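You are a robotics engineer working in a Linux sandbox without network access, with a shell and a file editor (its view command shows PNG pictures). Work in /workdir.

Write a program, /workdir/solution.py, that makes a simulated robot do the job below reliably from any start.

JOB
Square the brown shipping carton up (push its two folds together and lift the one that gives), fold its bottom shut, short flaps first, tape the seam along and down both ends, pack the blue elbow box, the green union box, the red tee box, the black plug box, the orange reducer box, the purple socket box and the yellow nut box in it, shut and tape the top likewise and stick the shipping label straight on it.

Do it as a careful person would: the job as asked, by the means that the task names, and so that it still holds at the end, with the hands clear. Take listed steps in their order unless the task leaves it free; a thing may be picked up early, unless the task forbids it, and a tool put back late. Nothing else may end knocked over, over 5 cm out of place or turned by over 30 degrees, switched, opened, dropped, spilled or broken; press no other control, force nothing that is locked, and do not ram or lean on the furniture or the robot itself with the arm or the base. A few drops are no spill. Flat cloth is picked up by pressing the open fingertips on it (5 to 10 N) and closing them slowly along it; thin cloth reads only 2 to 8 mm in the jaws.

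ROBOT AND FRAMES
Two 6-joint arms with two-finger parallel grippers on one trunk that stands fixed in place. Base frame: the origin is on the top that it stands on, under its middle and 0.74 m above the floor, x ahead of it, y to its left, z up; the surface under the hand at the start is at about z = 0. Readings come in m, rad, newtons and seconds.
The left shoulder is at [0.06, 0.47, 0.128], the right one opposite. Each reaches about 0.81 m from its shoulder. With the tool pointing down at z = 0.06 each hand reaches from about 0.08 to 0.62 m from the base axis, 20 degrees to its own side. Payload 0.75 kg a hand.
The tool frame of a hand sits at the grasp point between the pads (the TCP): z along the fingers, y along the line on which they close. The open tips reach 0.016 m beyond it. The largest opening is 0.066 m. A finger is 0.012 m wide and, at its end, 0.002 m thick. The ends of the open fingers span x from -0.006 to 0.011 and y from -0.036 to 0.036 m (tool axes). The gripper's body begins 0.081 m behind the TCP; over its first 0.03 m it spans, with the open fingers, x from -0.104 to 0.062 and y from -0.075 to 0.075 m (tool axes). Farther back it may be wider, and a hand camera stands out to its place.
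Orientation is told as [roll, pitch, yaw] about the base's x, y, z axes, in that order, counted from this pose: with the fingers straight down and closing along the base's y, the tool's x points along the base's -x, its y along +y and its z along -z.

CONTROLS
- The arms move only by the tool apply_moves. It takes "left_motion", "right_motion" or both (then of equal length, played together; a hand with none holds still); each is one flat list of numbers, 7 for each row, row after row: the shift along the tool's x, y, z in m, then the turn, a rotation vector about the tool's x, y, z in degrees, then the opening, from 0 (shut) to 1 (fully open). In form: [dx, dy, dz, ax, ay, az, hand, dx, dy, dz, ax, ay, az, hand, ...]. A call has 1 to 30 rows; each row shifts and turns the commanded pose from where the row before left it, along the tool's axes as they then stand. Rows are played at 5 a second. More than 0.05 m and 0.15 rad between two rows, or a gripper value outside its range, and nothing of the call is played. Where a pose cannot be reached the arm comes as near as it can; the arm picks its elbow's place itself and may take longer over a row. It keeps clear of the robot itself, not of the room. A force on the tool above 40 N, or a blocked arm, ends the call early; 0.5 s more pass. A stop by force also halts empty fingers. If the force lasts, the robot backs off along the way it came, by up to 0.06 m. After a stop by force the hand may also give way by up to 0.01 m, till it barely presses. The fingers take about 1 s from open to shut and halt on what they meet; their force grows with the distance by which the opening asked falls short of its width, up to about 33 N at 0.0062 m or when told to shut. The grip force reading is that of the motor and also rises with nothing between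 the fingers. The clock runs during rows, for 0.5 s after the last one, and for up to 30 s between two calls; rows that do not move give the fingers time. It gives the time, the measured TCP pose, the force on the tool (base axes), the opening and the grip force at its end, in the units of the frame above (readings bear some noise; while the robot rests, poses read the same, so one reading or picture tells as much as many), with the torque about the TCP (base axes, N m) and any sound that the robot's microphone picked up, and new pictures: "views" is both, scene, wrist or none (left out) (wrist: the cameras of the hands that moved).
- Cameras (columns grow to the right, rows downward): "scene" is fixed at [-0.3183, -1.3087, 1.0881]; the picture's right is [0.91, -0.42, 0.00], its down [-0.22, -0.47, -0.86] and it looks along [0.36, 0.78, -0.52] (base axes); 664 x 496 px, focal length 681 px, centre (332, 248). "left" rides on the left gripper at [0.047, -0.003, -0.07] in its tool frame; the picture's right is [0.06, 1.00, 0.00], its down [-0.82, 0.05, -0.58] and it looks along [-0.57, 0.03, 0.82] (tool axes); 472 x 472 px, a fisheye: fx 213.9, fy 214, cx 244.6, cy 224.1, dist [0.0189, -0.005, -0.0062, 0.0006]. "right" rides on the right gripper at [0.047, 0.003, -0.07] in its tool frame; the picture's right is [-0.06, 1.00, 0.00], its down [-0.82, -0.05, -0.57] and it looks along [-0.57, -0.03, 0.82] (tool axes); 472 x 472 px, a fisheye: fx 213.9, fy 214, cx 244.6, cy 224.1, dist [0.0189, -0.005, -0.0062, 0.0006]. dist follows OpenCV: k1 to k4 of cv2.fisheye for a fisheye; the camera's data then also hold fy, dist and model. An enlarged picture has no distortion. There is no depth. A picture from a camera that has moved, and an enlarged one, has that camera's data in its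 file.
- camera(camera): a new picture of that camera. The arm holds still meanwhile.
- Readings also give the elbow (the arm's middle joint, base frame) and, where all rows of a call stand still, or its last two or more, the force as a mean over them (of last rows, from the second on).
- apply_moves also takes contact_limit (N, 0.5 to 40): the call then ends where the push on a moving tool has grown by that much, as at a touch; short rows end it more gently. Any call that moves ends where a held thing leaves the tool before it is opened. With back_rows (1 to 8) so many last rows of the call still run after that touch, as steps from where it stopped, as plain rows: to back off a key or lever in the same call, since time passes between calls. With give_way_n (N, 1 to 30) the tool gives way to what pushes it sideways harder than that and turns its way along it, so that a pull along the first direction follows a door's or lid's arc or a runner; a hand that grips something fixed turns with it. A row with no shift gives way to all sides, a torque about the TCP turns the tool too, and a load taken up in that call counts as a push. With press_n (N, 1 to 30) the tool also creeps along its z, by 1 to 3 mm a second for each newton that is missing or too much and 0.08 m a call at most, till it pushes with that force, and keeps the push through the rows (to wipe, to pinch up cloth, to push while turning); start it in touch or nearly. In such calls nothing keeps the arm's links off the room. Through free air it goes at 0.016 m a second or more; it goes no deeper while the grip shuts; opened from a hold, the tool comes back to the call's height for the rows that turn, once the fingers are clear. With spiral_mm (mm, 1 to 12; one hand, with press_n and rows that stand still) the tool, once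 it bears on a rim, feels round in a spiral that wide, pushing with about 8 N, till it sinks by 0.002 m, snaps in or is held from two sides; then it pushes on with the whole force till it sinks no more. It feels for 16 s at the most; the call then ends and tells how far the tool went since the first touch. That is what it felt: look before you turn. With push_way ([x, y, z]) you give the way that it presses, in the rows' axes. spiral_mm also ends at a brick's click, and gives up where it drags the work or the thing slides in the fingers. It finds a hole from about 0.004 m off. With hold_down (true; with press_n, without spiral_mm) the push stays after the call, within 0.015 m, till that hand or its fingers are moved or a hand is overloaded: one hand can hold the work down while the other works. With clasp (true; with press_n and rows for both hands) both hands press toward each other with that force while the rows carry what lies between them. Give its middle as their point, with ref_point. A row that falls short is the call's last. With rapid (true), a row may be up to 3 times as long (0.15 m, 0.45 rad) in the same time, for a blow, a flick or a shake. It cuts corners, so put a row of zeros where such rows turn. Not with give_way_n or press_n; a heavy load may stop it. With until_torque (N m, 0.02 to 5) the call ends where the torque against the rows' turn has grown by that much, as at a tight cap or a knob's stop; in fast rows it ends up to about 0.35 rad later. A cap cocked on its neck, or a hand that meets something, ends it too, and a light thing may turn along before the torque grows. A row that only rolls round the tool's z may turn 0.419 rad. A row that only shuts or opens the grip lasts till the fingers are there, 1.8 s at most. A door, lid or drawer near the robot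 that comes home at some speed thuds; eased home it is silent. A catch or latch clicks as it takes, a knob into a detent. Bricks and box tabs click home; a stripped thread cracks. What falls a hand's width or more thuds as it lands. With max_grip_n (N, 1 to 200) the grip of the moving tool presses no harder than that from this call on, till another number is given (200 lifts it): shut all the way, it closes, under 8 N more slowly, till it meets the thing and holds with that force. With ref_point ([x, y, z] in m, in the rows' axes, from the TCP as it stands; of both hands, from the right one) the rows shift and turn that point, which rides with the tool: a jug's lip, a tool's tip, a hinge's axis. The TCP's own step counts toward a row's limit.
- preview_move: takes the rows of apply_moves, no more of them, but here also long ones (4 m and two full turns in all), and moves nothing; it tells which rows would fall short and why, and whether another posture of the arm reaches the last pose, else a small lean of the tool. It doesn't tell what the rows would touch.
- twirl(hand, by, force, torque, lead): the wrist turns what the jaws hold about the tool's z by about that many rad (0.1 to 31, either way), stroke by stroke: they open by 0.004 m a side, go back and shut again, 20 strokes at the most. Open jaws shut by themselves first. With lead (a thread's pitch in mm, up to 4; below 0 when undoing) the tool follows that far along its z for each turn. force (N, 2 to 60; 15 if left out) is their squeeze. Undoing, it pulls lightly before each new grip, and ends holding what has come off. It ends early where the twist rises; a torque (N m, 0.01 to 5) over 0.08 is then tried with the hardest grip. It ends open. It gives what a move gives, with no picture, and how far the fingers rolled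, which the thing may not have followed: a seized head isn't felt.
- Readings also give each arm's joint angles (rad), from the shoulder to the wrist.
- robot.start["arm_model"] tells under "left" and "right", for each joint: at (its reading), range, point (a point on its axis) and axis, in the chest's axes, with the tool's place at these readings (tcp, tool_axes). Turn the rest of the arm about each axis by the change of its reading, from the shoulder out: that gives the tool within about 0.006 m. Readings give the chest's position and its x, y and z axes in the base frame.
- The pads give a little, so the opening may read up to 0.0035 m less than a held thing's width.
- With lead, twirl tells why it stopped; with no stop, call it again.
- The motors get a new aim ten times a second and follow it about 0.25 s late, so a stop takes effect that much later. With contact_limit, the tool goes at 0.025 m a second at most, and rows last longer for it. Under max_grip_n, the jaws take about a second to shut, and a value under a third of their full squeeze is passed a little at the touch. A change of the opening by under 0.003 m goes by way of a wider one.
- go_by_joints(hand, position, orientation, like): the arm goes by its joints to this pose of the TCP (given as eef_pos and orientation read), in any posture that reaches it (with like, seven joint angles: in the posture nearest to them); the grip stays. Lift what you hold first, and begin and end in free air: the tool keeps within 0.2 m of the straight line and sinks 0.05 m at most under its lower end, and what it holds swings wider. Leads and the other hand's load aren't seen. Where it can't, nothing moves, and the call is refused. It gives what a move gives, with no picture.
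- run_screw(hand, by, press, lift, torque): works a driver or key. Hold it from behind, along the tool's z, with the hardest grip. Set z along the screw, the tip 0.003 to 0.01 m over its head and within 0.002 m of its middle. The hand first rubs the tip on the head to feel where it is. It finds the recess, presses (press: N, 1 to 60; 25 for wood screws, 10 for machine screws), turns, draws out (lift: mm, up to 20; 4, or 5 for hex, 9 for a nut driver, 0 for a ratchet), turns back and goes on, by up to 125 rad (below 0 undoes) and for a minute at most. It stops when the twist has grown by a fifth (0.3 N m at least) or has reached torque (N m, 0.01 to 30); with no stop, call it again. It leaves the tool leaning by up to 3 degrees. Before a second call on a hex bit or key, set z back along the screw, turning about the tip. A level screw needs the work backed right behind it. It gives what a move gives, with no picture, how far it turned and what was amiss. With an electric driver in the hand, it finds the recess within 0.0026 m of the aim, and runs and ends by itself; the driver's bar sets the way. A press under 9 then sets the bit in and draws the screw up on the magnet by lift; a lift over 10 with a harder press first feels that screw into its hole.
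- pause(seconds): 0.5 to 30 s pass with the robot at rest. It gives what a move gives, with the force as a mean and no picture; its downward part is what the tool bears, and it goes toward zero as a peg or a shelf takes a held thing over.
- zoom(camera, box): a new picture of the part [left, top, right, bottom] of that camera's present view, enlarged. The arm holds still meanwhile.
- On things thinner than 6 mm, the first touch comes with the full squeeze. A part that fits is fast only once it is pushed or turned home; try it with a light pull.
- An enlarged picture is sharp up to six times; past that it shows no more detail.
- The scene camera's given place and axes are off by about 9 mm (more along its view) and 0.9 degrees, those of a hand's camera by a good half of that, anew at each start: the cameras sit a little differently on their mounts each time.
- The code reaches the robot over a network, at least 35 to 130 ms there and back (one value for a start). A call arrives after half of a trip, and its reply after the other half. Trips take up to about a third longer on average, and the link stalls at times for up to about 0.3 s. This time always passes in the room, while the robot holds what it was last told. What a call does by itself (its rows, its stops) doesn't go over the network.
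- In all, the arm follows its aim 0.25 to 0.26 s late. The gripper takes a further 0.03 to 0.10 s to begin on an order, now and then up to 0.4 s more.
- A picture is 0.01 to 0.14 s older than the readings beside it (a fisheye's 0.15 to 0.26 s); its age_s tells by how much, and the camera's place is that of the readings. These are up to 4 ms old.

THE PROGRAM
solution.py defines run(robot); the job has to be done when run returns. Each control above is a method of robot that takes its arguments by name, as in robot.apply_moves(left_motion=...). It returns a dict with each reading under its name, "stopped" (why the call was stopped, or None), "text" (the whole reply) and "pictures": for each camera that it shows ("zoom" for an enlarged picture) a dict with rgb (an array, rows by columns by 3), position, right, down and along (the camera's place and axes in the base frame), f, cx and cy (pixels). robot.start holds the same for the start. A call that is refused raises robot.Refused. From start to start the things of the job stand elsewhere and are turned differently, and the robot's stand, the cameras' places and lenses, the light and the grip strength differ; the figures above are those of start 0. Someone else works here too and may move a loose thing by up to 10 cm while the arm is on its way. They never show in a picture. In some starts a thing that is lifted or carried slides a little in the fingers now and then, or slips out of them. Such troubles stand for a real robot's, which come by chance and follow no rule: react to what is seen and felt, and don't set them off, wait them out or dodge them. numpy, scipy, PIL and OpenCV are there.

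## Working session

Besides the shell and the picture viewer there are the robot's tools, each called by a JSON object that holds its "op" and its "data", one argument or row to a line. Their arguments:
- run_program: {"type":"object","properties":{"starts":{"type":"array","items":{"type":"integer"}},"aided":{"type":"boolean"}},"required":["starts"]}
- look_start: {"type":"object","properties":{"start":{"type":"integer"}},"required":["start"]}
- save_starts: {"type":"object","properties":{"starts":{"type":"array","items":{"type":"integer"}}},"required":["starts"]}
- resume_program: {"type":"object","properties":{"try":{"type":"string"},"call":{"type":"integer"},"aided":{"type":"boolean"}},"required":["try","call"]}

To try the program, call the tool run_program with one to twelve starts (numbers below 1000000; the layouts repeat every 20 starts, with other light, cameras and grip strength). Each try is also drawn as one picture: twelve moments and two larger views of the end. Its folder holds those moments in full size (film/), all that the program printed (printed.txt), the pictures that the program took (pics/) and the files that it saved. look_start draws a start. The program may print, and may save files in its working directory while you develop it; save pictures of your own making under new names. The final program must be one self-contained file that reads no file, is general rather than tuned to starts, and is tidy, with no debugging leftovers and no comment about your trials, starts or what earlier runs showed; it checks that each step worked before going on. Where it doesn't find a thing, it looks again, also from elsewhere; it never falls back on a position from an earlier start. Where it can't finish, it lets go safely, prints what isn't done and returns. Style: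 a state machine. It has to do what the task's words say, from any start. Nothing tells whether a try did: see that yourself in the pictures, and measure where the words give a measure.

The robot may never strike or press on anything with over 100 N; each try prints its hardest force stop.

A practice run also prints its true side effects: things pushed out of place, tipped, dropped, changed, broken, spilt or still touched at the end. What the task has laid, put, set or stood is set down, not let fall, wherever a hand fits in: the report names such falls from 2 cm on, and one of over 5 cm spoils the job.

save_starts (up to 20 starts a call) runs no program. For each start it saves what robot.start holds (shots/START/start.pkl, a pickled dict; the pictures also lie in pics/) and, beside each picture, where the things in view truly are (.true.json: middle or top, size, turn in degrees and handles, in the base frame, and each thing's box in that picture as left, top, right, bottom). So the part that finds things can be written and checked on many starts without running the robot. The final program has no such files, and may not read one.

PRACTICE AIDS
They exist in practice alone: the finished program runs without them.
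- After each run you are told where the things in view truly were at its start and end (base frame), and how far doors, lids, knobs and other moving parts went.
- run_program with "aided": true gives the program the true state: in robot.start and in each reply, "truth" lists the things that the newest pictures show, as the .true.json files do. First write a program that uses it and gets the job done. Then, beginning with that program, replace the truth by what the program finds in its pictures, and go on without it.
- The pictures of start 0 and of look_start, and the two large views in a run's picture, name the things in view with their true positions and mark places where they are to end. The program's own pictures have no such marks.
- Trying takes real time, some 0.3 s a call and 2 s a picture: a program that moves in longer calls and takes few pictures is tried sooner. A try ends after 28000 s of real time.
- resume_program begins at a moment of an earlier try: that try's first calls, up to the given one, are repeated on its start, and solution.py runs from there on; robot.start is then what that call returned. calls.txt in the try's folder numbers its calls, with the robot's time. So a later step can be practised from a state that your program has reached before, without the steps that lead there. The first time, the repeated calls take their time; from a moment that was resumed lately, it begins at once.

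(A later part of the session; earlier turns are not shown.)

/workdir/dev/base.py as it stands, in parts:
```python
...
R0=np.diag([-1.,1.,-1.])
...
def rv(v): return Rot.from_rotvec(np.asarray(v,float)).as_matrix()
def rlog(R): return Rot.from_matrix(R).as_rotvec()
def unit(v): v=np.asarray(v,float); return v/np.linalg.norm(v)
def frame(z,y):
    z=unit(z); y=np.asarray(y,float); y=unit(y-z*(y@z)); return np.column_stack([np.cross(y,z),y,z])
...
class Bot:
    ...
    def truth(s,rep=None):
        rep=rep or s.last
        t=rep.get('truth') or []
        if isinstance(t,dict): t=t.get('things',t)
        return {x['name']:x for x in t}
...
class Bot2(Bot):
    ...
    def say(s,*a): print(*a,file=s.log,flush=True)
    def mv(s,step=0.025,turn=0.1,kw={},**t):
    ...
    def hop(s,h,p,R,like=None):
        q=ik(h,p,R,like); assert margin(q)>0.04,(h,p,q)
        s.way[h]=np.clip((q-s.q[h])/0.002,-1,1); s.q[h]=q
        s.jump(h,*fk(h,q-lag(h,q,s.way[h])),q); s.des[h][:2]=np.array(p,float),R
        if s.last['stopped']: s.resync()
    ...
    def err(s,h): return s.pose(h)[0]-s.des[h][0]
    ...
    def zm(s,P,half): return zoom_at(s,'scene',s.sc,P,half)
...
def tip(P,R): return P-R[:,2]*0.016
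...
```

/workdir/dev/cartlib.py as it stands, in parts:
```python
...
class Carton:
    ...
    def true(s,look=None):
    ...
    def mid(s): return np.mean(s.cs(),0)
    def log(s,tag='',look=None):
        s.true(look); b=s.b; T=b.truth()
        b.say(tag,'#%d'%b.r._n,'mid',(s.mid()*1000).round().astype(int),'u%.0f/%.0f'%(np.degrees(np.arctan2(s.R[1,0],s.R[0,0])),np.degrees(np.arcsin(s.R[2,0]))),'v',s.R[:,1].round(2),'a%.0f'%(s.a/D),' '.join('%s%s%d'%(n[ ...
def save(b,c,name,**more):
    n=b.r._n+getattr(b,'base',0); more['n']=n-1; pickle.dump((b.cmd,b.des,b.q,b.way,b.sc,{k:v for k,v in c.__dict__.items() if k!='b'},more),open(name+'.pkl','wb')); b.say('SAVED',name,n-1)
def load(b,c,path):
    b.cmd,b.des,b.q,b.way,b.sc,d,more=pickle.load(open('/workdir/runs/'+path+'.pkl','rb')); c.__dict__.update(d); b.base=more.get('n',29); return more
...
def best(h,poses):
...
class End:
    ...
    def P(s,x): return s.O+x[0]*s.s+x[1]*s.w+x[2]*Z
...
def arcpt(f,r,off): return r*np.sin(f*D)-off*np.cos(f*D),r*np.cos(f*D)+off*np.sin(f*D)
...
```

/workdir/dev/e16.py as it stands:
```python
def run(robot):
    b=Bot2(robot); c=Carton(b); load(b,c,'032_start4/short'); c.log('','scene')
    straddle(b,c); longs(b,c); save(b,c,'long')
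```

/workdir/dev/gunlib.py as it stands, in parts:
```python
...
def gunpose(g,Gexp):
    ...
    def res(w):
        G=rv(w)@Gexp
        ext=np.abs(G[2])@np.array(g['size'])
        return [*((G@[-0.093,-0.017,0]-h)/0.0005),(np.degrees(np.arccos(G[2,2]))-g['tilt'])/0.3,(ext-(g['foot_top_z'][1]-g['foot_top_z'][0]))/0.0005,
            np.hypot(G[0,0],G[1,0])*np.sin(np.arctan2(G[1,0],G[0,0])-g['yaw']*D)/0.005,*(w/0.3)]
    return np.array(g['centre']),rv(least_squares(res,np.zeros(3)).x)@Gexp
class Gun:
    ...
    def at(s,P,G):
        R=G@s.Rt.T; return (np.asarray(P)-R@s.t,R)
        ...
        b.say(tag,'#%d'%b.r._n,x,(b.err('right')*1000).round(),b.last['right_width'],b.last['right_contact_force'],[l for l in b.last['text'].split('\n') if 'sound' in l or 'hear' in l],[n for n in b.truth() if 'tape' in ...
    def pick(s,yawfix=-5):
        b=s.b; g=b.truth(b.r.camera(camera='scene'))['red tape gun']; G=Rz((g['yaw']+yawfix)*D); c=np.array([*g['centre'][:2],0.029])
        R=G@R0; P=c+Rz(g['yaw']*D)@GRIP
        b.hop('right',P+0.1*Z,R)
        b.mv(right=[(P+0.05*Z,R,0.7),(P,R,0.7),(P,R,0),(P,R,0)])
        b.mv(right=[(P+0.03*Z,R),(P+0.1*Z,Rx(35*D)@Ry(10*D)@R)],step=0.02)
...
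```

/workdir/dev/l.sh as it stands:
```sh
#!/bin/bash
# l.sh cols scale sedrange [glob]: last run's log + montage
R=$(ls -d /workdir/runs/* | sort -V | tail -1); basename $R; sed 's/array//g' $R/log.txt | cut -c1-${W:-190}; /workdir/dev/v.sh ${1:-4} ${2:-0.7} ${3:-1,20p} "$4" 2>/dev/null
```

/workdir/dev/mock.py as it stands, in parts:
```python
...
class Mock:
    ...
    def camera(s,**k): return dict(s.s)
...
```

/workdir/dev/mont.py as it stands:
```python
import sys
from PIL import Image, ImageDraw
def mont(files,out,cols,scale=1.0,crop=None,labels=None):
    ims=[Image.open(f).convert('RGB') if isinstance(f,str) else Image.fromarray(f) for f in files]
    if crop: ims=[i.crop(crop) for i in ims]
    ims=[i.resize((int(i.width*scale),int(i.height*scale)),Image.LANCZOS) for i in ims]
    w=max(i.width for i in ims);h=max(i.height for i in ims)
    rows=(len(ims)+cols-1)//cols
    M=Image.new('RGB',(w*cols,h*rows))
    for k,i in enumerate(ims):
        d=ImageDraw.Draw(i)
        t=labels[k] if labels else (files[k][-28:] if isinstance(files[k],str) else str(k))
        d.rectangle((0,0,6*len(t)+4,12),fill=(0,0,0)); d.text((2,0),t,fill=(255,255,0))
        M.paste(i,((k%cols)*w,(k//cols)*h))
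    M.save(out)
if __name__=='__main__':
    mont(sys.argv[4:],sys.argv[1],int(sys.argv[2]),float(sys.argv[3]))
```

```bash
cd /workdir
cat dev/v.sh; ls runs/033_start4 runs/033_start4/pics | head -40; cat runs/033_start4/log.txt | cut -c1-200 | tail -8; cat dev/e5.py
```

```text
#!/bin/bash
# usage: v.sh cols scale sedrange [glob] : montage of last run's pics + log
R=$(ls -d /workdir/runs/* | sort -V | tail -1)
python3 /workdir/dev/mont.py /workdir/tmp/m1.png $1 $2 $(ls $R/pics/${4:-*}.png | grep -v /000_ | sed -n "$3")
runs/033_start4:
calls.txt
film
film.png
log.txt
long.pkl
pics
printed.txt
solution.py

runs/033_start4/pics:
047_scene.json
047_scene.png
055_scene.json
055_scene.png
063_scene.json
063_scene.png
069_scene.json
069_scene.png
078_scene.json
078_scene.png
080_scene.json
080_scene.png
brace #20 mid [309 -24 127] u-47/0 v [ 0. -0. -1.] a88 fB35 lB88 rB82 | l[ 1  1 -2] F[ 16 -10   3] r[ 0 -1 -1] F[-8 -8 -2] 
30 #21 mid [309 -23 129] u-48/0 v [ 0.03  0.02 -1.  ] a89 bB13 fB29 lB86 rB82 | l[14 10  4] F[20 -5  7] r[-2  0 -1] F[-11 -11  -1] 
60 #22 mid [310 -29 126] u-50/-0 v [ 0.  0. -1.] a90 bB26 fB25 fT5 lB83 rB83 | l[26 14 14] F[20  7 21] r[-4  0 -2] F[-12 -12   0] 
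90 #23 mid [310 -28 126] u-50/0 v [-0. -0. -1.] a91 bB84 fB29 fT5 lB89 rB89 | l[12  5  9] F[10  0 12] r[-4  0 -2] F[-10 -10   1] 
both #24 mid [308 -28 126] u-51/0 v [-0. -0. -1.] a91 bB89 fB82 lB89 rB89 | l[ 1 -1  6] F[ 2 -2  8] r[ 2 -1  7] F[ 1  0 11] 
press #27 mid [308 -28 126] u-51/-0 v [ 0.  0. -1.] a91 bB90 fB90 lB90 rB90 | l[ 0 -3 14] F[ 0  0 14] r[3 1 9] F[ 1  1 12] 
off #29 mid [307 -28 127] u-50/0 v [ 0. -0. -1.] a90 bB51 fB51 lB87 rB87 | l[ 2  2 -2] F[-14  12  -9] r[ 0  0 -1] F[ 1  0 -9] 
SAVED long 63
def run(robot):
    b=Bot2(robot); g=Gun(b)
    g.pick()
    b.mv(right=[(np.array([0.33,-0.25,0.3]),Rz(-20*D)@U@R0),g.at([0.38,0,0.07],U)]); robot.camera(camera='scene')
    g.t=g.t+g.Rt@[0.0,0,0]; fix=Rx(-5*D)
    def go(x,y,z,be=0,step=0.008):
        q=(dict(b.q),dict(b.way),dict(b.des))
        try: b.mv(right=[g.at([x,y,z],fix@Ry(be*D)@U)],step=step); g.log((x,y,z,be),U)
        except RuntimeError as e: b.say(e); b.q,b.way,b.des=q
    def stroke(x0,x1,y,z,be):
        go(x0,y,0.07,be,0.02); go(x0,y,z,be); b.last=robot.pause(seconds=1); go(x1,y,z,be); go(x1,y,0.08,be,0.02); b.zm([(x0+x1)/2,y,0.03],0.12)
    stroke(0.38,0.3,0.0,-0.015,0)
    stroke(0.3,0.38,0.0,0.005,0)
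    stroke(0.4,0.32,0.0,0.005,-35)
    stroke(0.38,0.3,0.1,0.0,0)
    stroke(0.2,0.14,-0.08,-0.01,0)
```

View /workdir/start0/pics/000_scene.png

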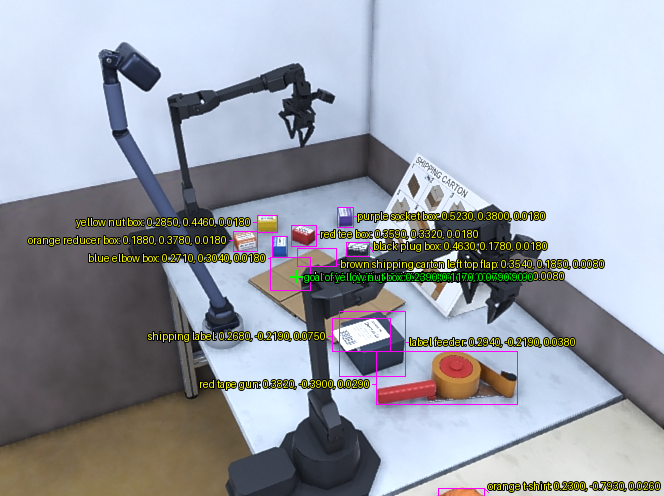

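```bash
cd /workdir; ls runs; ls tmp | head -50; for r in runs/00[1-9]*/ runs/01[0-7]*/; do echo $r $(ls $r/pics | grep -c png) $(ls $r/pics | grep zoom | grep png | tr '\n' ' '); done
```

```text
002_start2
003_start2
004_start4
005_start12
005_start14
005_start7
006_start4
007_start4
008_start4
009_start4
010_start4
011_start6
012_start6
013_start6
014_start6
015_start6
016_start6
017_start6
018_start4
019_start4
020_start4
021_start4
022_start4
023_start4
024_start4
025_start4
026_start4
027_start4
028_start4
029_start4
030_start4
031_start4
032_start4
033_start4
log.txt
m1.png
m2.png
pnp.pkl
t.py
runs/002_start2/ 7 001_zoom.png 002_zoom.png 005_zoom.png
runs/003_start2/ 18 006_zoom.png 010_zoom.png 013_zoom.png 016_zoom.png 020_zoom.png 023_zoom.png 024_zoom.png 025_zoom.png 026_zoom.png
runs/004_start4/ 14 015_zoom.png
runs/005_start12/ 31
runs/005_start14/ 31
runs/005_start7/ 31
runs/006_start4/ 15
runs/007_start4/ 14 010_zoom.png 019_zoom.png 028_zoom.png
runs/008_start4/ 4
runs/009_start4/ 7
runs/010_start4/ 7
runs/011_start6/ 15 003_zoom.png 004_zoom.png 005_zoom.png 006_zoom.png
runs/012_start6/ 8
runs/013_start6/ 23 011_zoom.png 019_zoom.png 024_zoom.png 028_zoom.png 034_zoom.png 037_zoom.png 040_zoom.png 044_zoom.png
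runs/014_start6/ 11 020_zoom.png 022_zoom.png 028_zoom.png 030_zoom.png
runs/015_start6/ 4
runs/016_start6/ 8 011_zoom.png 013_zoom.png 015_zoom.png
runs/017_start6/ 10 015_zoom.png 023_zoom.png 030_zoom.png 038_zoom.png 046_zoom.png
```

```bash
cd /workdir; python3 dev/mont.py tmp/m1.png 3 0.75 runs/011_start6/pics/00[3-6]_zoom.png runs/017_start6/pics/015_zoom.png runs/016_start6/pics/011_zoom.png; python3 dev/mont.py tmp/m2.png 3 0.75 runs/002_start2/pics/00[125]_zoom.png runs/003_start2/pics/02[3-6]_zoom.png runs/004_start4/pics/015_zoom.png
```

```text
(no output)
```

View /workdir/tmp/m1.png

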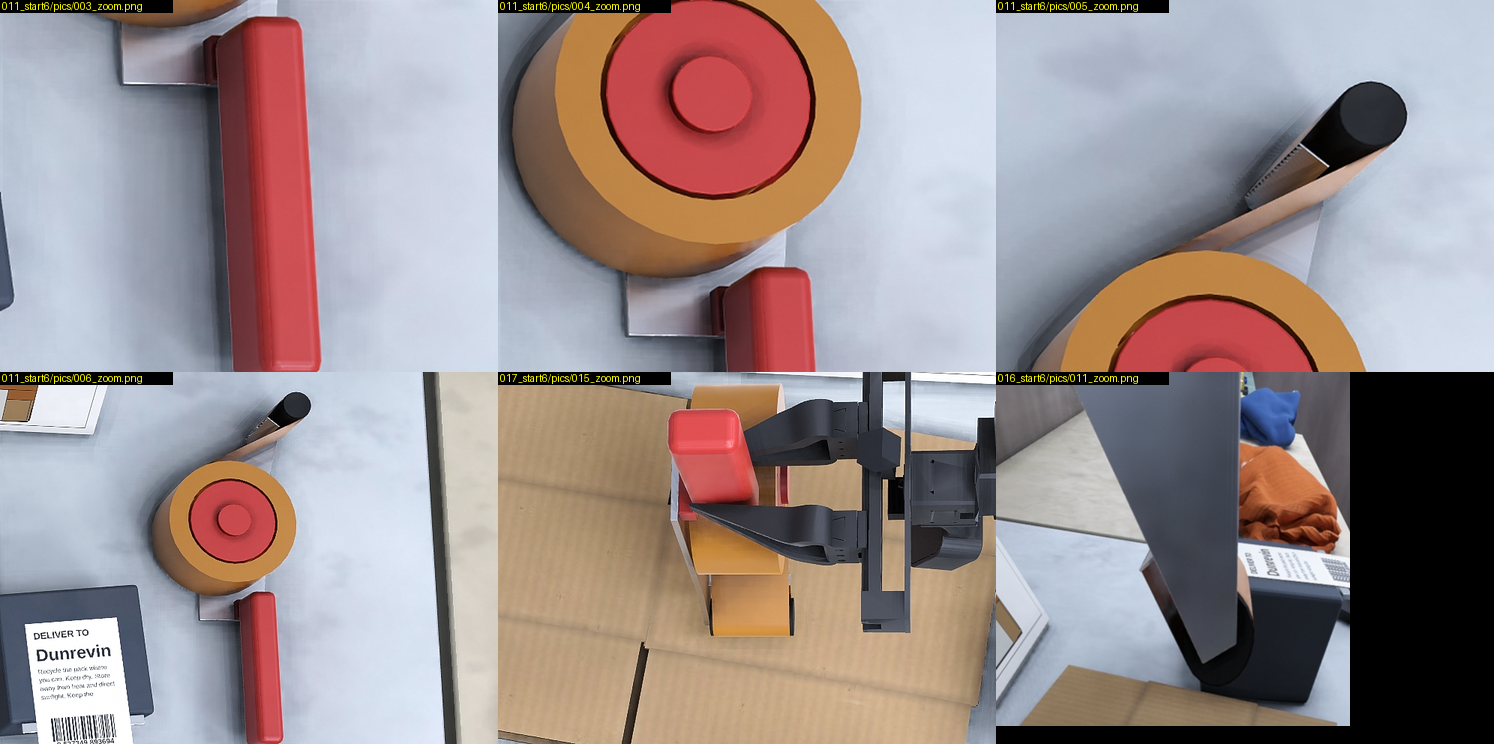

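View /workdir/tmp/m2.png

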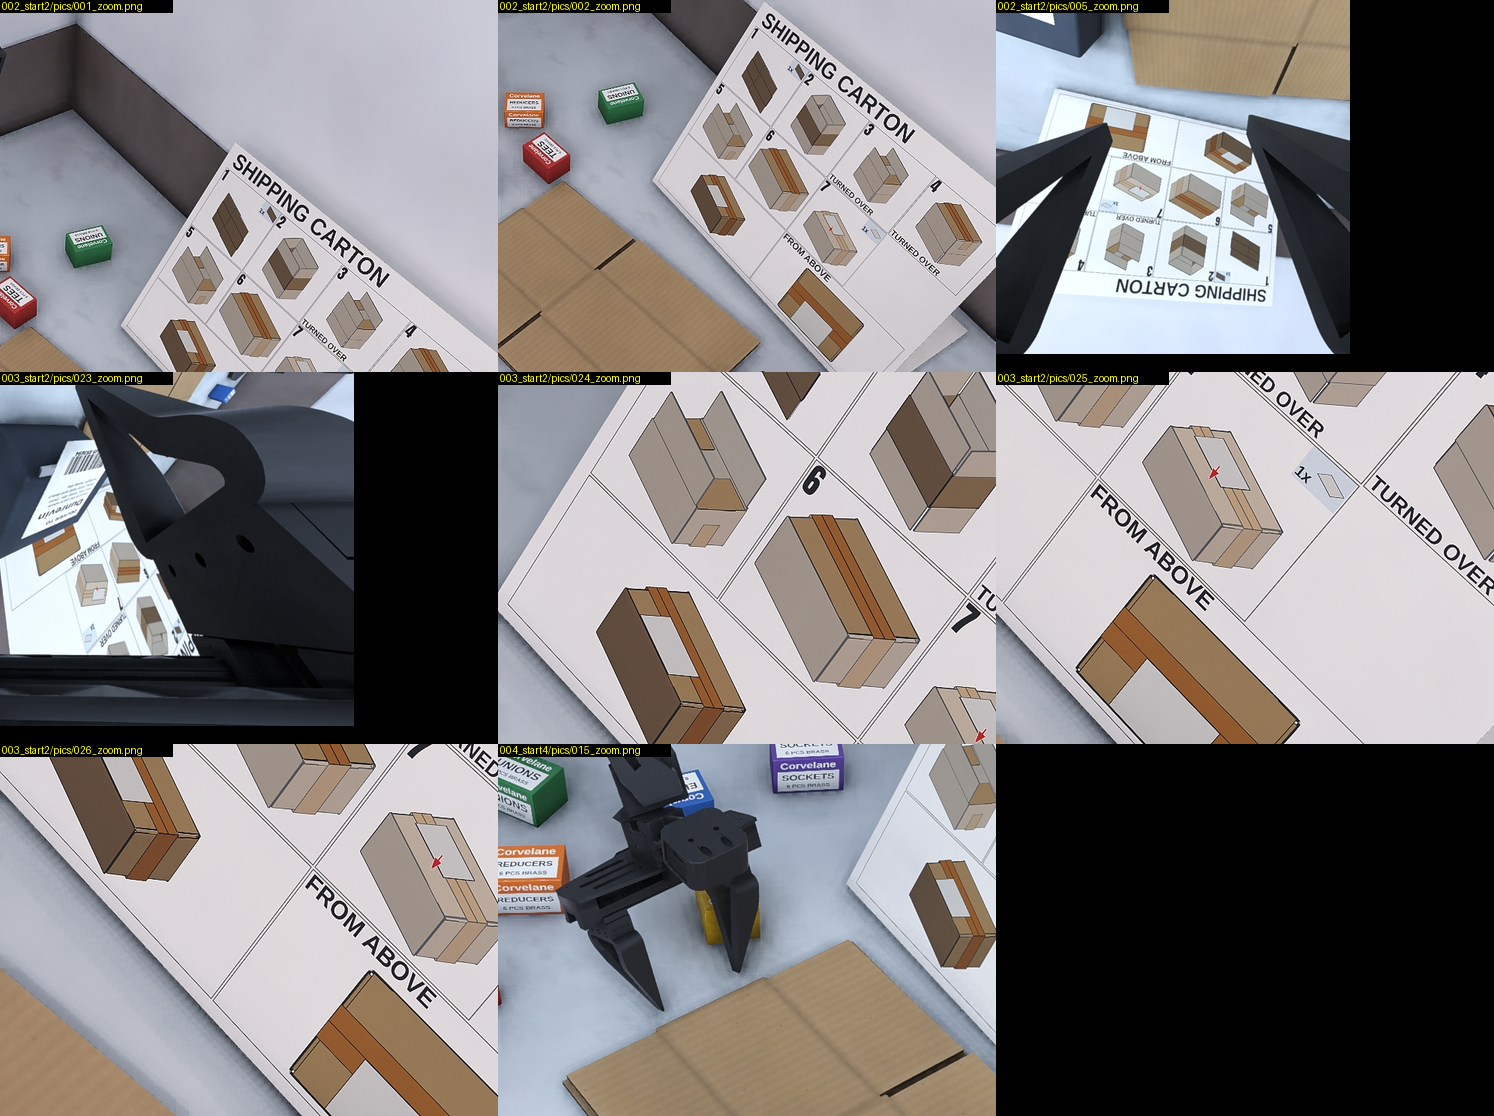

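```bash
cd /workdir; sed 's/array//g' runs/017_start6/log.txt | cut -c1-170; sed 's/array//g' runs/014_start6/log.txt | cut -c1-170; python3 - <<'E'
import json
t=json.load(open('/workdir/shots/4/pics/000_scene.true.json'))
t=t.get('things',t) if isinstance(t,dict) else t
for x in t:
    if any(k in x['name'] for k in ('gun','label','inside','goal of blue','goal of ship')) or x['name']=='brown shipping carton': print(x)
print([x['name'] for x in t])
E
```

```text
(0.38, 0.0, 0.07, 0) #8 (([0.3766, 0.0095, 0.0539]), ([-1.3,  0.3,  9.5])) [ -1.  -0. -10.] 0.0216 [-13.4, -10.9, -3.9] [] []
(0.38, 0.0, -0.015, 0) #9 (([0.3857, 0.0248, 0.0241]), ([ 1. , -4.5,  0.9])) [-1.  1. 48.] 0.0216 [3.5, 3.3, 27.9] [] []
(0.3, 0.0, -0.015, 0) #11 (([0.3202, 0.019 , 0.0241]), ([ 0. , -7.8,  0.1])) [ 3. -2. 48.] 0.0216 [11.1, 7.3, 17.8] [] []
(0.3, 0.0, 0.08, 0) #12 (([ 0.3048, -0.0239,  0.0659]), ([-8.7, -0.8, 23.3])) [ -2.   2. -12.] 0.0216 [0.6, -0.1, -12.1] [] []
(0.3, 0.0, 0.07, 0) #14 (([ 0.3056, -0.0275,  0.0602]), ([-9.1, -1.1, 27.1])) [-3.  1. -8.] 0.0216 [0.8, 2.0, 2.6] [] []
(0.3, 0.0, 0.005, 0) #15 (([ 0.3009, -0.0159,  0.0289]), ([-6.6, -0.7, 21.8])) [-1.  2. 26.] 0.0216 [3.5, 3.0, 20.5] [] []
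(0.38, 0.0, 0.005, 0) #17 (([0.3331, 0.0031, 0.0251]), ([-5.3, 11.7,  1.2])) [-2.  1. 12.] 0.0247 [-13.0, -7.6, 8.4] [] []
(0.38, 0.0, 0.08, 0) #18 (([0.381 , 0.0107, 0.0593]), ([-2.9, -1.7,  2.4])) [  2.   1. -15.] 0.022 [0.1, 1.2, -12.3] [] []
(0.4, 0.0, 0.07, -35) #20 (([0.3952, 0.0154, 0.0549]), ([ -2.5, -36.3,   5.7])) [ -1.   2. -13.] 0.022 [11.9, 12.7, -7.8] [] []
(0.4, 0.0, 0.005, -35) #21 (([0.411 , 0.028 , 0.0246]), ([  1. , -42.9,   5.3])) [-3.  2. 11.] 0.0217 [2.5, 2.3, 10.2] [] []
(0.32, 0.0, 0.005, -35) #23 (([0.3365, 0.0248, 0.0253]), ([  0.9, -44.4,   4.8])) [-1.  1.  8.] 0.0217 [7.3, 9.0, -0.6] [] []
(0.32, 0.0, 0.08, -35) #24 (([0.3189, 0.0204, 0.0693]), ([ -0.6, -38.3,   4.4])) [ -2.   2. -12.] 0.0218 [1.2, -0.8, -13.2] [] []
(0.38, 0.1, 0.07, 0) #26 (([0.3774, 0.1074, 0.0551]), ([-2.2,  0.4,  8.2])) [  0.  -0. -12.] 0.0218 [-15.1, -15.0, -6.1] [] []
(0.38, 0.1, 0.0, 0) #27 (([0.3893, 0.1199, 0.0219]), ([ 0. , -4.7,  0.1])) [ 1. -1. 29.] 0.0218 [7.7, 7.2, 17.2] [] []
(0.3, 0.1, 0.0, 0) #29 (([0.3088, 0.1191, 0.0225]), ([-0. , -5.3, -0.2])) [ 0. -2. 29.] 0.0218 [10.0, 11.6, 7.0] [] []
(0.3, 0.1, 0.08, 0) #30 (([0.303 , 0.0851, 0.0638]), ([-6.4, -0.8, 23.8])) [ -2.   3. -15.] 0.0218 [1.2, -0.6, -12.1] [] []
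(0.2, -0.08, 0.07, 0) #32 (([ 0.2049, -0.072 ,  0.055 ]), ([-3.9, -3.7,  1.6])) [-1.  3. -9.] 0.0218 [8.0, 11.7, -6.7] [] []
(0.2, -0.08, -0.01, 0) #33 (([ 0.201 , -0.066 ,  0.0218]), ([-1.9, -2.2,  0.4])) [ 3.  1. 35.] 0.0218 [0.8, 1.0, 31.0] [] []
(0.14, -0.08, -0.01, 0) #35 (([ 0.1338, -0.0702,  0.0122]), ([-3. , -0.5, -0.3])) [ 2.  1. 24.] 0.0222 [7.7, 6.8, 12.4] [] []
(0.14, -0.08, 0.08, 0) #36 (([ 0.1407, -0.0977,  0.0721]), ([-7.3, -0.7, 20.8])) [-3.  2. -9.] 0.0216 [1.2, 0.3, -13.4] [] []
hover #8 (([0.3915, 0.057 , 0.0566]), ([  9.6,  -1.2, -30.7])) [ -1.  -0. -11.] 0.0219 [-11.8, -9.4, -5.1] [] []
h #9 (([ 0.3929, -0.0316,  0.0395]), ([-4.1, -0.3, 29.1])) [  1.  -1. -10.] 0.0219 [-20.6, -12.1, -7.3] [] []
(0.38, 0.03, 0) #11 (([ 0.376 , -0.0069,  0.0244]), ([-0.9, -0.2,  1.8])) [-0.  1. -6.] 0.0219 [14.5, 8.5, -4.9] [] []
(0.38, 0.02, 0) #12 (([ 0.3739, -0.0047,  0.0247]), ([0. , 0.3, 3.2])) [-0.  1.  4.] 0.0219 [3.1, 0.6, 7.7] [] []
(0.38, 0.005, 0) #13 (([ 0.3739, -0.0042,  0.0247]), ([0.1, 0.3, 2.8])) [-0.  1. 18.] 0.0219 [5.3, 3.0, 15.9] [] []
(0.36, 0.005, 0) #15 (([ 0.3562, -0.0053,  0.0243]), ([ 0.1, -0.3,  2.9])) [ 1. -1. 18.] 0.0219 [12.8, 7.5, 6.0] [] []
(0.32, 0.005, 0) #16 (([ 0.3149, -0.0056,  0.0247]), ([0. , 0.3, 3.1])) [ 1.  0. 18.] 0.0219 [12.3, 6.7, 5.7] [] []
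(0.3, 0.05, 0) #18 (([ 0.2918, -0.0135,  0.0387]), ([-3.1,  1.1,  0. ])) [  0.   1. -14.] 0.0219 [4.2, 2.8, -11.1] [] []
(0.28, 0.005, 0) #20 (([ 0.272 , -0.0066,  0.0242]), ([-0. ,  1.9,  3.8])) [ 4.  0. 16.] 0.0219 [7.4, 4.5, 14.5] [] []
(0.28, 0.005, 30) #21 (([ 0.2533, -0.0095,  0.0258]), ([-0.9, 39.3,  2.9])) [-1.  1. -1.] 0.023 [-12.5, -6.8, 2.3] [] []
(0.24, 0.005, 30) #22 (([ 0.2206, -0.0088,  0.0245]), ([-0.6, 38.3,  1.6])) [ 4. -1.  0.] 0.023 [14.3, 8.2, -4.3] [] []
(0.22, 0.06, 30) #24 (([ 0.2146, -0.0099,  0.0485]), ([-0.9, 31.1,  2.7])) [  0.   1. -13.] 0.0217 [12.6, 10.3, -10.1] [] []
time_s: 41.6
left_eef_pos: [0.3164, 0.2008, 0.0253]
left_orientation: [0.021, 0.864, 1.593]
left_contact_force: [-1.1, 0.3, 1.5]
left_ft_torque: [-0.01, 0.01, -0.04]
left_width: 0.0662
left_grasp_force: 0.1
left_joint angles: [0.428, 0.215, 0.0, 2.361, 1.449, 0.775, 0.792]
left_elbow: [0.1718, 0.416, 0.4069]
right_eef_pos: [0.3501, -0.0065, 0.2029]
right_orientation: [-1.373, 0.953, -2.878]
right_contact_force: [12.6, 10.3, -10.1]
right_ft_torque: [0.28, -0.05, 0.15]
right_width: 0.0217
right_grasp_force: 33.4
right_joint angles: [0.709, 0.346, 0.0, 1.805, 1.829, 1.005, 1.559]
right_elbow: [0.1797, -0.3667, 0.3871]
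right joints allow a turn about the tool's z of: [1.396, -4.538]
chest position: [-0.0001, 0.0, 0.1279]
chest axes: [[1.0, 0.0, 0.0], [0.0, 1.0, 0.0], [0.0, 0.0, 1.0]]
 #26 ([0.349, 0.099, 0.002], -98.0, 0) frontB=0 frontT=0 leftB=0 leftT=0 leftW=2
{'name': 'brown shipping carton', 'centre': [0.308, 0.052, 0.002], 'size': [0.22, 0.101, 0.004], 'yaw': -83.0, 'tilt': 0, 'foot_top_z': [0.0, 0.004]}
{'name': 'brown shipping carton inside', 'top': [0.263, 0.047, 0.079], 'size': [0.208, 0.138], 'yaw': -83.0}
{'name': 'shipping label', 'centre': [0.102, -0.268, 0.075], 'size': [0.076, 0.114, 0.0], 'yaw': -58.0, 'tilt': 0, 'foot_top_z': [0.075, 0.076], 'box': [250, 381, 315, 463]}
{'name': 'red tape gun', 'centre': [0.375, -0.471, 0.029], 'size': [0.307, 0.125, 0.058], 'yaw': -7.0, 'tilt': 0, 'foot_top_z': [0.0, 0.058], 'handles': [[0.28, -0.476, 0.029]], 'box': [425, 410, 603, 496]}
{'name': 'label feeder', 'centre': [0.124, -0.254, 0.038], 'size': [0.12, 0.118, 0.075], 'yaw': -58.0, 'tilt': 0, 'foot_top_z': [0.0, 0.075], 'box': [251, 365, 338, 431]}
['brown shipping carton', 'blue elbow box', 'brown shipping carton inside', 'green union box', 'red tee box', 'black plug box', 'orange reducer box', 'purple socket box', 'yellow nut box', 'shipping label', 'red tape gun', 'label feeder', 'brown shipping carton right wall', 'brown shipping carton right top flap', 'brown shipping carton right bottom flap', 'brown shipping carton back wall']
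```

```bash
cd /workdir; python3 - <<'E'
s=open('dev/gunlib.py').read()
s=s.replace("*(w/0.3)]","*(w/0.3),w@Gexp[:,0]/0.02]")
s+='''
def Ut(t,fwd=0): return rv(np.cross(Z,t)*fwd*D)@np.column_stack([-Z,-t,np.cross(Z,t)])
def holdpose(m,e1,s,f,dz=0,r=0.055,pitch=40,zh=0.1777):
    w,z=arcpt(f,r,0.003); R=frame(e1*np.cos(pitch*D)-Z*np.sin(pitch*D),np.cross(Z,e1))
    return (tip(m+(s-0.112)*e1+(zh+z+dz+0.004)*Z,R),R,min(1,(2*(0.077-w)-0.003)/0.066))
def glog(b,c,g,tag):
    c.true(); m=c.mid()*[1,1,0]; e1=unit(c.R[:,0]*[1,1,0]); e2=np.cross(Z,e1)
    try: P,G=g.true(); x='s%.0f w%.0f z%.0f'%((P-m)@e1*1000,(P-m)@e2*1000,P[2]*1000),np.degrees(np.array([e1,e2,Z])@rlog(G@Ut(-e1).T)).round()
    except Exception: x=None
    T=b.truth()
    b.say(tag,'#%d'%b.r._n,(c.mid()*1000).round(),'u%.0f'%np.degrees(np.arctan2(e1[1],e1[0])),[c.flap.get(k) for k in ('front bottom','back bottom')],x,'r',(b.err('right')*1000).round(),'w%.1f'%(b.last['right_width']*1000),'l',(b.err('left')*1000).round(),[l for l in b.last['text'].split('\\n') if not l.startswith(('left','right','chest','time'))],[n for n in T if 'tape' in n and 'gun' not in n])
'''
open('dev/gunlib.py','w').write(s)
E
cat > dev/e17.py <<'E'
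def run(robot):
    b=Bot2(robot); c=Carton(b); load(b,c,'033_start4/long'); c.log('','scene'); g=Gun(b)
    m=c.mid()*[1,1,0]; e1=unit(c.R[:,0]*[1,1,0]); t=-e1
    b.mv(right=[(b.des['right'][0]+0.04*Z,None,0.7)],left=[(b.des['left'][0]+0.04*Z,None,1)])
    b.hop('right',np.array([0.33,-0.4,0.25]),R0)
    g.pick(0)
    b.mv(right=[(np.array([0.3,-0.33,0.33]),Ut(t)@R0),g.at(m+0.17*e1+0.2*Z,Ut(t))]); robot.camera(camera='scene')
    H=lambda f,dz=0:holdpose(m,e1,0.04,f,dz)
    mg,F,q=best('left',[H(51,0.04)[:2],H(90)[:2]]); HF=lambda *a:(H(*a)[0],H(*a)[1]@F,H(*a)[2])
    b.hop('left',*HF(51,0.05)[:2],q)
    b.mv(left=[HF(51,0.01),HF(51),HF(70),HF(90),HF(90,-0.012)],step=0.008); c.log('held','scene')
    b.last=robot.pause(seconds=0.5); glog(b,c,g,'hover'); b.zm(m+0.17*Z,0.2)
    save(b,c,'gun',F=F)
E
cat dev/base.py dev/cartlib.py dev/gunlib.py dev/e17.py > solution.py
```

```text
(no output)
```

{"op": "resume_program", "data": {
  "try": "033_start4",
  "call": 63,
  "aided": true
}}

```text
start 4: the program crashed; ended at 152 s after 4 calls; force stops 0; side effects: none; picture: runs/034_start4/film.png
truly, at the start (base frame, m): brown shipping carton middle [0.308, 0.052, 0.002], turned -83.0 degrees; blue elbow box middle [0.357, 0.365, 0.018], turned 173.0 degrees; brown shipping carton inside top [0.263, 0.047, 0.079], turned -83.0 degrees; green union box middle [0.259, 0.45, 0.018], turned -59.0 degrees; red tee box middle [0.125, 0.249, 0.018], turned -162.0 degrees; black plug box middle [0.062, 0.328, 0.018], turned -2.0 degrees; orange reducer box middle [0.221, 0.338, 0.018], turned -26.0 degrees; purple socket box middle [0.484, 0.371, 0.018], turned -23.0 degrees; yellow nut box middle [0.349, 0.243, 0.018], turned 74.0 degrees;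 shipping label middle [0.102, -0.268, 0.075], turned -58.0 degrees; red tape gun middle [0.375, -0.471, 0.029], turned -7.0 degrees; label feeder middle [0.124, -0.254, 0.038], turned -58.0 degrees; brown shipping carton right wall middle [0.329, -0.132, 0.004], turned to 2.0 degrees (shut 90.0, open 0.0); brown shipping carton right top flap middle [0.413, -0.122, 0.004], turned to -0.0 degrees (shut 90.0, open 0.0); brown shipping carton right bottom flap middle [0.245, -0.141, 0.004], turned to -0.0 degrees (shut 90.0, open 0.0); brown shipping carton back wall middle [0.325, -0.097, 0.011], turned to 178.0 degrees (shut 90.0, open 0.0)
truly, at the end (base frame, m): brown shipping carton middle [0.253, -0.075, 0.127], turned -50.0 degrees; blue elbow box middle [0.357, 0.365, 0.018], turned 173.0 degrees; brown shipping carton inside top [0.312, -0.025, 0.171], turned -50.0 degrees; green union box middle [0.259, 0.45, 0.018], turned -59.0 degrees; red tee box middle [0.125, 0.249, 0.018], turned -162.0 degrees; black plug box middle [0.062, 0.328, 0.018], turned -2.0 degrees; orange reducer box middle [0.221, 0.338, 0.018], turned -26.0 degrees; purple socket box middle [0.484, 0.371, 0.018], turned -23.0 degrees; yellow nut box middle [0.349, 0.243, 0.018], turned 74.0 degrees; shipping label middle [0.102, -0.268, 0.075], turned -58.0 degrees; brown shipping carton back bottom flap middle [0.347, 0.005, 0.201], turned to 51.7 degrees (shut 90.0, open 0.0); brown shipping carton front bottom flap middle [0.276, -0.055, 0.201], turned to 51.7 degrees (shut 90.0, open 0.0); brown shipping carton left bottom flap middle [0.264, 0.031, 0.175], turned to 87.1 degrees (shut 90.0, open 0.0); brown shipping carton right bottom flap middle [0.359, -0.082, 0.175], turned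 to 87.1 degrees (shut 90.0, open 0.0); brown shipping carton back wall middle [0.37, 0.024, 0.127], turned to 90.1 degrees (shut 90.0, open 0.0); red tape gun middle [0.375, -0.471, 0.029], turned -7.0 degrees
truly, parts that move: brown shipping carton right wall turns from 90 (shut) to 0 (open) degrees: 2 at the start, 2 to 90.7 on the way, 89.9 at the end; brown shipping carton right top flap turns from 90 (shut) to 0 (open) degrees: -0 at the start, -0 to -0 on the way, -0 at the end; brown shipping carton right bottom flap turns from 90 (shut) to 0 (open) degrees: -0 at the start, -0 to 90 on the way, 87.1 at the end; brown shipping carton back wall turns from 90 (shut) to 0 (open) degrees: 178 at the start, 89.3 to 178 on the way, 90.1 at the end; brown shipping carton left bottom flap turns from 90 (shut) to 0 (open) degrees: 34.2 at the start, 34.2 to 97.1 on the way, 87.1 at the end; brown shipping carton left wall turns from 90 (shut) to 0 (open) degrees: 90.3 at the start, 87.4 to 90.7 on the way, 89.9 at the end; brown shipping carton back bottom flap turns from 90 (shut) to 0 (open) degrees: -0.1 at the start, -0.1 to 90.3 on the way, 51.7 at the end; brown shipping carton front bottom flap turns from 90 (shut) to 0 (open) degrees: 0.3 at the start, 0.3 to 90.3 on the way, 51.7 at the end
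Traceback (most recent call last):
  File "solution.py", line 375, in run
    g.pick(0)
    ~~~~~~^^^
  File "solution.py", line 353, in pick
    b=s.b; g=b.truth(b.r.camera(camera='scene'))['red tape gun']; G=Rz((g['yaw']+yawfix)*D); c=np.array([*g['centre'][:2],0.029])
             ~~~~~~~~~~~~~~~~~~~~~~~~~~~~~~~~~~~^^^^^^^^^^^^^^^^
KeyError: 'red tape gun'
```

```bash
cd /workdir; dev/l.sh 2 1.0 '3,9p'
```

```text
034_start4
 #2 mid [312 -25 127] u-50/-0 v [ 0.  0. -1.] a90 bB51 fB51 lB87 rB87 | l[ 2  2 -2] F[-15  12  -8] r[0 0 0] F[ 1  1 -9] 
```

View /workdir/tmp/m1.png

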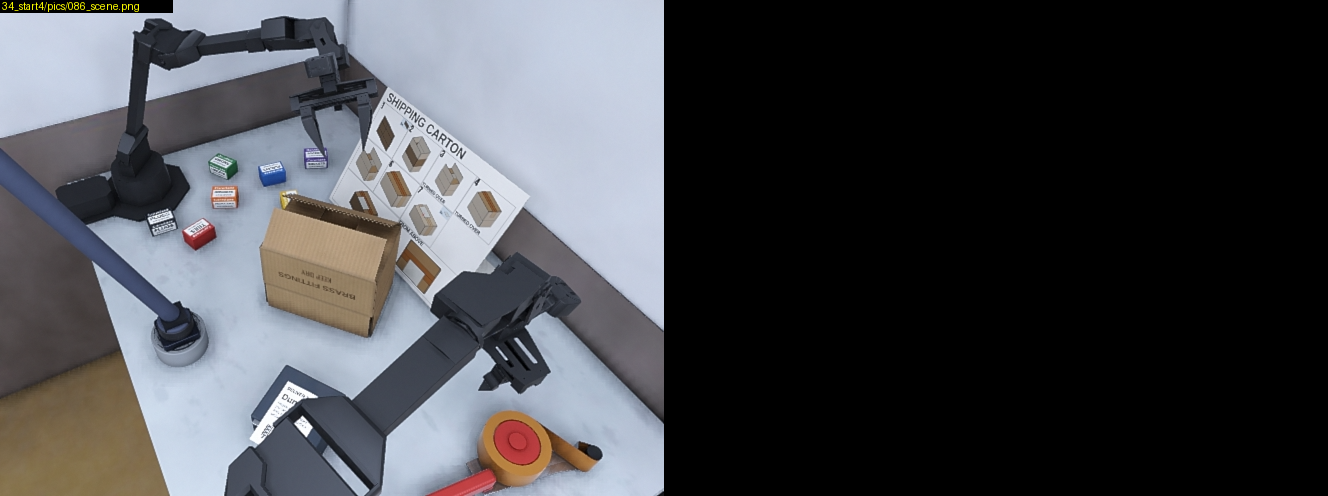

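```bash
cd /workdir; sed -i "s/g=b.truth(b.r.camera(camera='scene'))\['red tape gun'\]/g=b.truth(b.r.camera(camera='right'))['red tape gun']/" dev/gunlib.py; cat dev/base.py dev/cartlib.py dev/gunlib.py dev/e17.py > solution.py
```

```text
(no output)
```

{"op": "resume_program", "data": {
  "try": "033_start4",
  "call": 63,
  "aided": true
}}

```text
start 4: the program crashed; ended at 152 s after 4 calls; force stops 0; side effects: none; picture: runs/035_start4/film.png
truly, at the start (base frame, m): brown shipping carton middle [0.308, 0.052, 0.002], turned -83.0 degrees; blue elbow box middle [0.357, 0.365, 0.018], turned 173.0 degrees; brown shipping carton inside top [0.263, 0.047, 0.079], turned -83.0 degrees; green union box middle [0.259, 0.45, 0.018], turned -59.0 degrees; red tee box middle [0.125, 0.249, 0.018], turned -162.0 degrees; black plug box middle [0.062, 0.328, 0.018], turned -2.0 degrees; orange reducer box middle [0.221, 0.338, 0.018], turned -26.0 degrees; purple socket box middle [0.484, 0.371, 0.018], turned -23.0 degrees; yellow nut box middle [0.349, 0.243, 0.018], turned 74.0 degrees; shipping label middle [0.102, -0.268, 0.075], turned -58.0 degrees; red tape gun middle [0.375, -0.471, 0.029], turned -7.0 degrees; label feeder middle [0.124, -0.254, 0.038], turned -58.0 degrees; brown shipping carton right wall middle [0.329, -0.132, 0.004], turned to 2.0 degrees (shut 90.0, open 0.0); brown shipping carton right top flap middle [0.413, -0.122, 0.004], turned to -0.0 degrees (shut 90.0, open 0.0); brown shipping carton right bottom flap middle [0.245, -0.141, 0.004], turned to -0.0 degrees (shut 90.0, open 0.0); brown shipping carton back wall middle [0.325, -0.097, 0.011], turned to 178.0 degrees (shut 90.0, open 0.0)
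truly, at the end (base frame, m): brown shipping carton middle [0.253, -0.075, 0.127], turned -50.0 degrees; blue elbow box middle [0.357, 0.365, 0.018], turned 173.0 degrees; brown shipping carton inside top [0.312, -0.025, 0.171], turned -50.0 degrees; green union box middle [0.259, 0.45, 0.018], turned -59.0 degrees; red tee box middle [0.125, 0.249, 0.018], turned -162.0 degrees; black plug box middle [0.062, 0.328, 0.018], turned -2.0 degrees; orange reducer box middle [0.221, 0.338, 0.018], turned -26.0 degrees; purple socket box middle [0.484, 0.371, 0.018], turned -23.0 degrees; yellow nut box middle [0.349, 0.243, 0.018], turned 74.0 degrees; shipping label middle [0.102, -0.268, 0.075], turned -58.0 degrees; brown shipping carton back bottom flap middle [0.347, 0.005, 0.201], turned to 51.7 degrees (shut 90.0, open 0.0); brown shipping carton front bottom flap middle [0.276, -0.055, 0.201], turned to 51.7 degrees (shut 90.0, open 0.0); brown shipping carton left bottom flap middle [0.264, 0.031, 0.175], turned to 87.1 degrees (shut 90.0, open 0.0); brown shipping carton right bottom flap middle [0.359, -0.082, 0.175], turned to 87.1 degrees (shut 90.0, open 0.0); brown shipping carton back wall middle [0.37, 0.024, 0.127], turned to 90.1 degrees (shut 90.0, open 0.0); brown shipping carton left wall middle [0.24, 0.06, 0.127], turned to 89.9 degrees (shut 90.0, open 0.0)
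truly, parts that move: brown shipping carton right wall turns from 90 (shut) to 0 (open) degrees: 2 at the start, 2 to 2 on the way, 2 at the end; brown shipping carton right top flap turns from 90 (shut) to 0 (open) degrees: -0 at the start, -0 to -0 on the way, -0 at the end; brown shipping carton right bottom flap turns from 90 (shut) to 0 (open) degrees: -0 at the start, -0 to 87.1 on the way, 87.1 at the end; brown shipping carton back wall turns from 90 (shut) to 0 (open) degrees: 178 at the start, 90.1 to 178 on the way, 90.1 at the end; brown shipping carton back bottom flap turns from 90 (shut) to 0 (open) degrees: 51.7 at the start, 51.7 to 51.7 on the way, 51.7 at the end; brown shipping carton front bottom flap turns from 90 (shut) to 0 (open) degrees: 51.7 at the start, 51.7 to 51.7 on the way, 51.7 at the end; brown shipping carton left bottom flap turns from 90 (shut) to 0 (open) degrees: 87.1 at the start, 87.1 to 87.1 on the way, 87.1 at the end; brown shipping carton left wall turns from 90 (shut) to 0 (open) degrees: 89.9 at the start, 89.9 to 89.9 on the way, 89.9 at the end
Traceback (most recent call last):
  File "solution.py", line 375, in run
    g.pick(0)
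    ~~~~~~^^^
  File "solution.py", line 353, in pick
    b=s.b; g=b.truth(b.r.camera(camera='right'))['red tape gun']; G=Rz((g['yaw']+yawfix)*D); c=np.array([*g['centre'][:2],0.029])
             ~~~~~~~~~~~~~~~~~~~~~~~~~~~~~~~~~~~^^^^^^^^^^^^^^^^
KeyError: 'red tape gun'
```

```bash
cd /workdir; dev/l.sh 3 0.8 '3,9p'
```

```text
035_start4
 #2 mid [312 -25 127] u-50/-0 v [ 0.  0. -1.] a90 bB51 fB51 lB87 rB87 | l[ 2  2 -2] F[-15  12  -8] r[0 0 0] F[ 1  1 -9] 
```

View /workdir/tmp/m1.png

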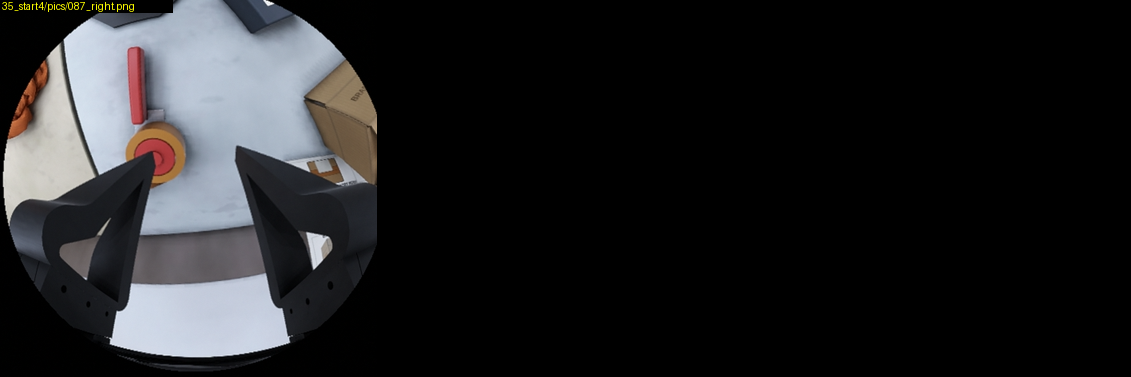

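```bash
cd /workdir; sed -i "s/def pick(s,yawfix=-5):/def pick(s,yawfix=-5,g=None):/; s/g=b.truth(b.r.camera(camera='right'))\['red tape gun'\]/g=g or b.truth(b.r.camera(camera='scene'))['red tape gun']/" dev/gunlib.py; sed -i "s/g.pick(0)/g.pick(0,dict(centre=[0.375,-0.471],yaw=-7))/" dev/e17.py; cat dev/base.py dev/cartlib.py dev/gunlib.py dev/e17.py > solution.py
```

```text
(no output)
```

{"op": "resume_program", "data": {
  "try": "033_start4",
  "call": 63,
  "aided": true
}}

```text
start 4: the program ran to its end; ended at 173 s after 14 calls; force stops 0; side effects: order carton back bottom is still touched; order carton front bottom is still touched; oc gun is still touched; picture: runs/036_start4/film.png
truly, at the start (base frame, m): brown shipping carton middle [0.308, 0.052, 0.002], turned -83.0 degrees; blue elbow box middle [0.357, 0.365, 0.018], turned 173.0 degrees; brown shipping carton inside top [0.263, 0.047, 0.079], turned -83.0 degrees; green union box middle [0.259, 0.45, 0.018], turned -59.0 degrees; red tee box middle [0.125, 0.249, 0.018], turned -162.0 degrees; black plug box middle [0.062, 0.328, 0.018], turned -2.0 degrees; orange reducer box middle [0.221, 0.338, 0.018], turned -26.0 degrees; purple socket box middle [0.484, 0.371, 0.018], turned -23.0 degrees; yellow nut box middle [0.349, 0.243, 0.018], turned 74.0 degrees; shipping label middle [0.102, -0.268, 0.075], turned -58.0 degrees; red tape gun middle [0.375, -0.471, 0.029], turned -7.0 degrees; label feeder middle [0.124, -0.254, 0.038], turned -58.0 degrees; brown shipping carton right wall middle [0.329, -0.132, 0.004], turned to 2.0 degrees (shut 90.0, open 0.0); brown shipping carton right top flap middle [0.413, -0.122, 0.004], turned to -0.0 degrees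 (shut 90.0, open 0.0); brown shipping carton right bottom flap middle [0.245, -0.141, 0.004], turned to -0.0 degrees (shut 90.0, open 0.0); brown shipping carton back wall middle [0.325, -0.097, 0.011], turned to 178.0 degrees (shut 90.0, open 0.0)
truly, at the end (base frame, m): brown shipping carton middle [0.251, -0.078, 0.126], turned -49.0 degrees; blue elbow box middle [0.357, 0.365, 0.018], turned 173.0 degrees; brown shipping carton inside top [0.309, -0.027, 0.171], turned -49.0 degrees; green union box middle [0.259, 0.45, 0.018], turned -59.0 degrees; red tee box middle [0.125, 0.249, 0.018], turned -162.0 degrees; black plug box middle [0.062, 0.328, 0.018], turned -2.0 degrees; orange reducer box middle [0.221, 0.338, 0.018], turned -26.0 degrees; purple socket box middle [0.484, 0.371, 0.018], turned -23.0 degrees; yellow nut box middle [0.349, 0.243, 0.018], turned 74.0 degrees; shipping label middle [0.102, -0.268, 0.075], turned -58.0 degrees; brown shipping carton left bottom flap middle [0.261, 0.028, 0.173], turned to 89.8 degrees (shut 90.0, open 0.0); brown shipping carton left wall middle [0.236, 0.057, 0.126], turned to 89.9 degrees (shut 90.0, open 0.0); red tape gun middle [0.463, -0.194, 0.341], turned 78.0 degrees; brown shipping carton front bottom flap middle [0.28, -0.053, 0.178], turned to 89.3 degrees (shut 90.0, open 0.0); brown shipping carton back bottom flap middle [0.338, -0.002, 0.177], turned to 90.1 degrees (shut 90.0, open 0.0); brown shipping carton back wall middle [0.367, 0.023, 0.126], turned to 90.1 degrees (shut 90.0, open 0.0)
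truly, parts that move: brown shipping carton right wall turns from 90 (shut) to 0 (open) degrees: 2 at the start, 2 to 2 on the way, 2 at the end; brown shipping carton right top flap turns from 90 (shut) to 0 (open) degrees: -0 at the start, -0 to -0 on the way, -0 at the end; brown shipping carton right bottom flap turns from 90 (shut) to 0 (open) degrees: -0 at the start, -0 to 87.1 on the way, 87.1 at the end; brown shipping carton back wall turns from 90 (shut) to 0 (open) degrees: 178 at the start, 90.1 to 178 on the way, 90.1 at the end; brown shipping carton back bottom flap turns from 90 (shut) to 0 (open) degrees: 51.7 at the start, 51.7 to 90.1 on the way, 90.1 at the end; brown shipping carton front bottom flap turns from 90 (shut) to 0 (open) degrees: 51.7 at the start, 51.7 to 89.3 on the way, 89.3 at the end; brown shipping carton left bottom flap turns from 90 (shut) to 0 (open) degrees: 87.1 at the start, 87.1 to 89.8 on the way, 89.8 at the end; brown shipping carton left wall turns from 90 (shut) to 0 (open) degrees: 89.9 at the start, 89.9 to 89.9 on the way, 89.9 at the end
```

```bash
cd /workdir; dev/l.sh 3 0.8 '3,9p'
```

```text
036_start4
 #2 mid [312 -25 127] u-50/-0 v [ 0.  0. -1.] a90 bB51 fB51 lB87 rB87 | l[ 2  2 -2] F[-15  12  -8] r[0 0 0] F[ 1  1 -9] 
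held #13 mid [309 -27 126] u-49/0 v [ 0. -0. -1.] a90 bB90 fB89 lB89 | l[ 0 -4 13] F[ 1 -5 15] r[ 2  1 -5] F[-6 -6 -6] 
hover #14 [309. -27. 126.] u-49 [89.3, 90.1] ('s167 w21 z204', ([ 5.,  4., -1.])) r [ 2.  1. -4.] w21.6 l [-1. -4. 13.] [] []
SAVED gun 77
```

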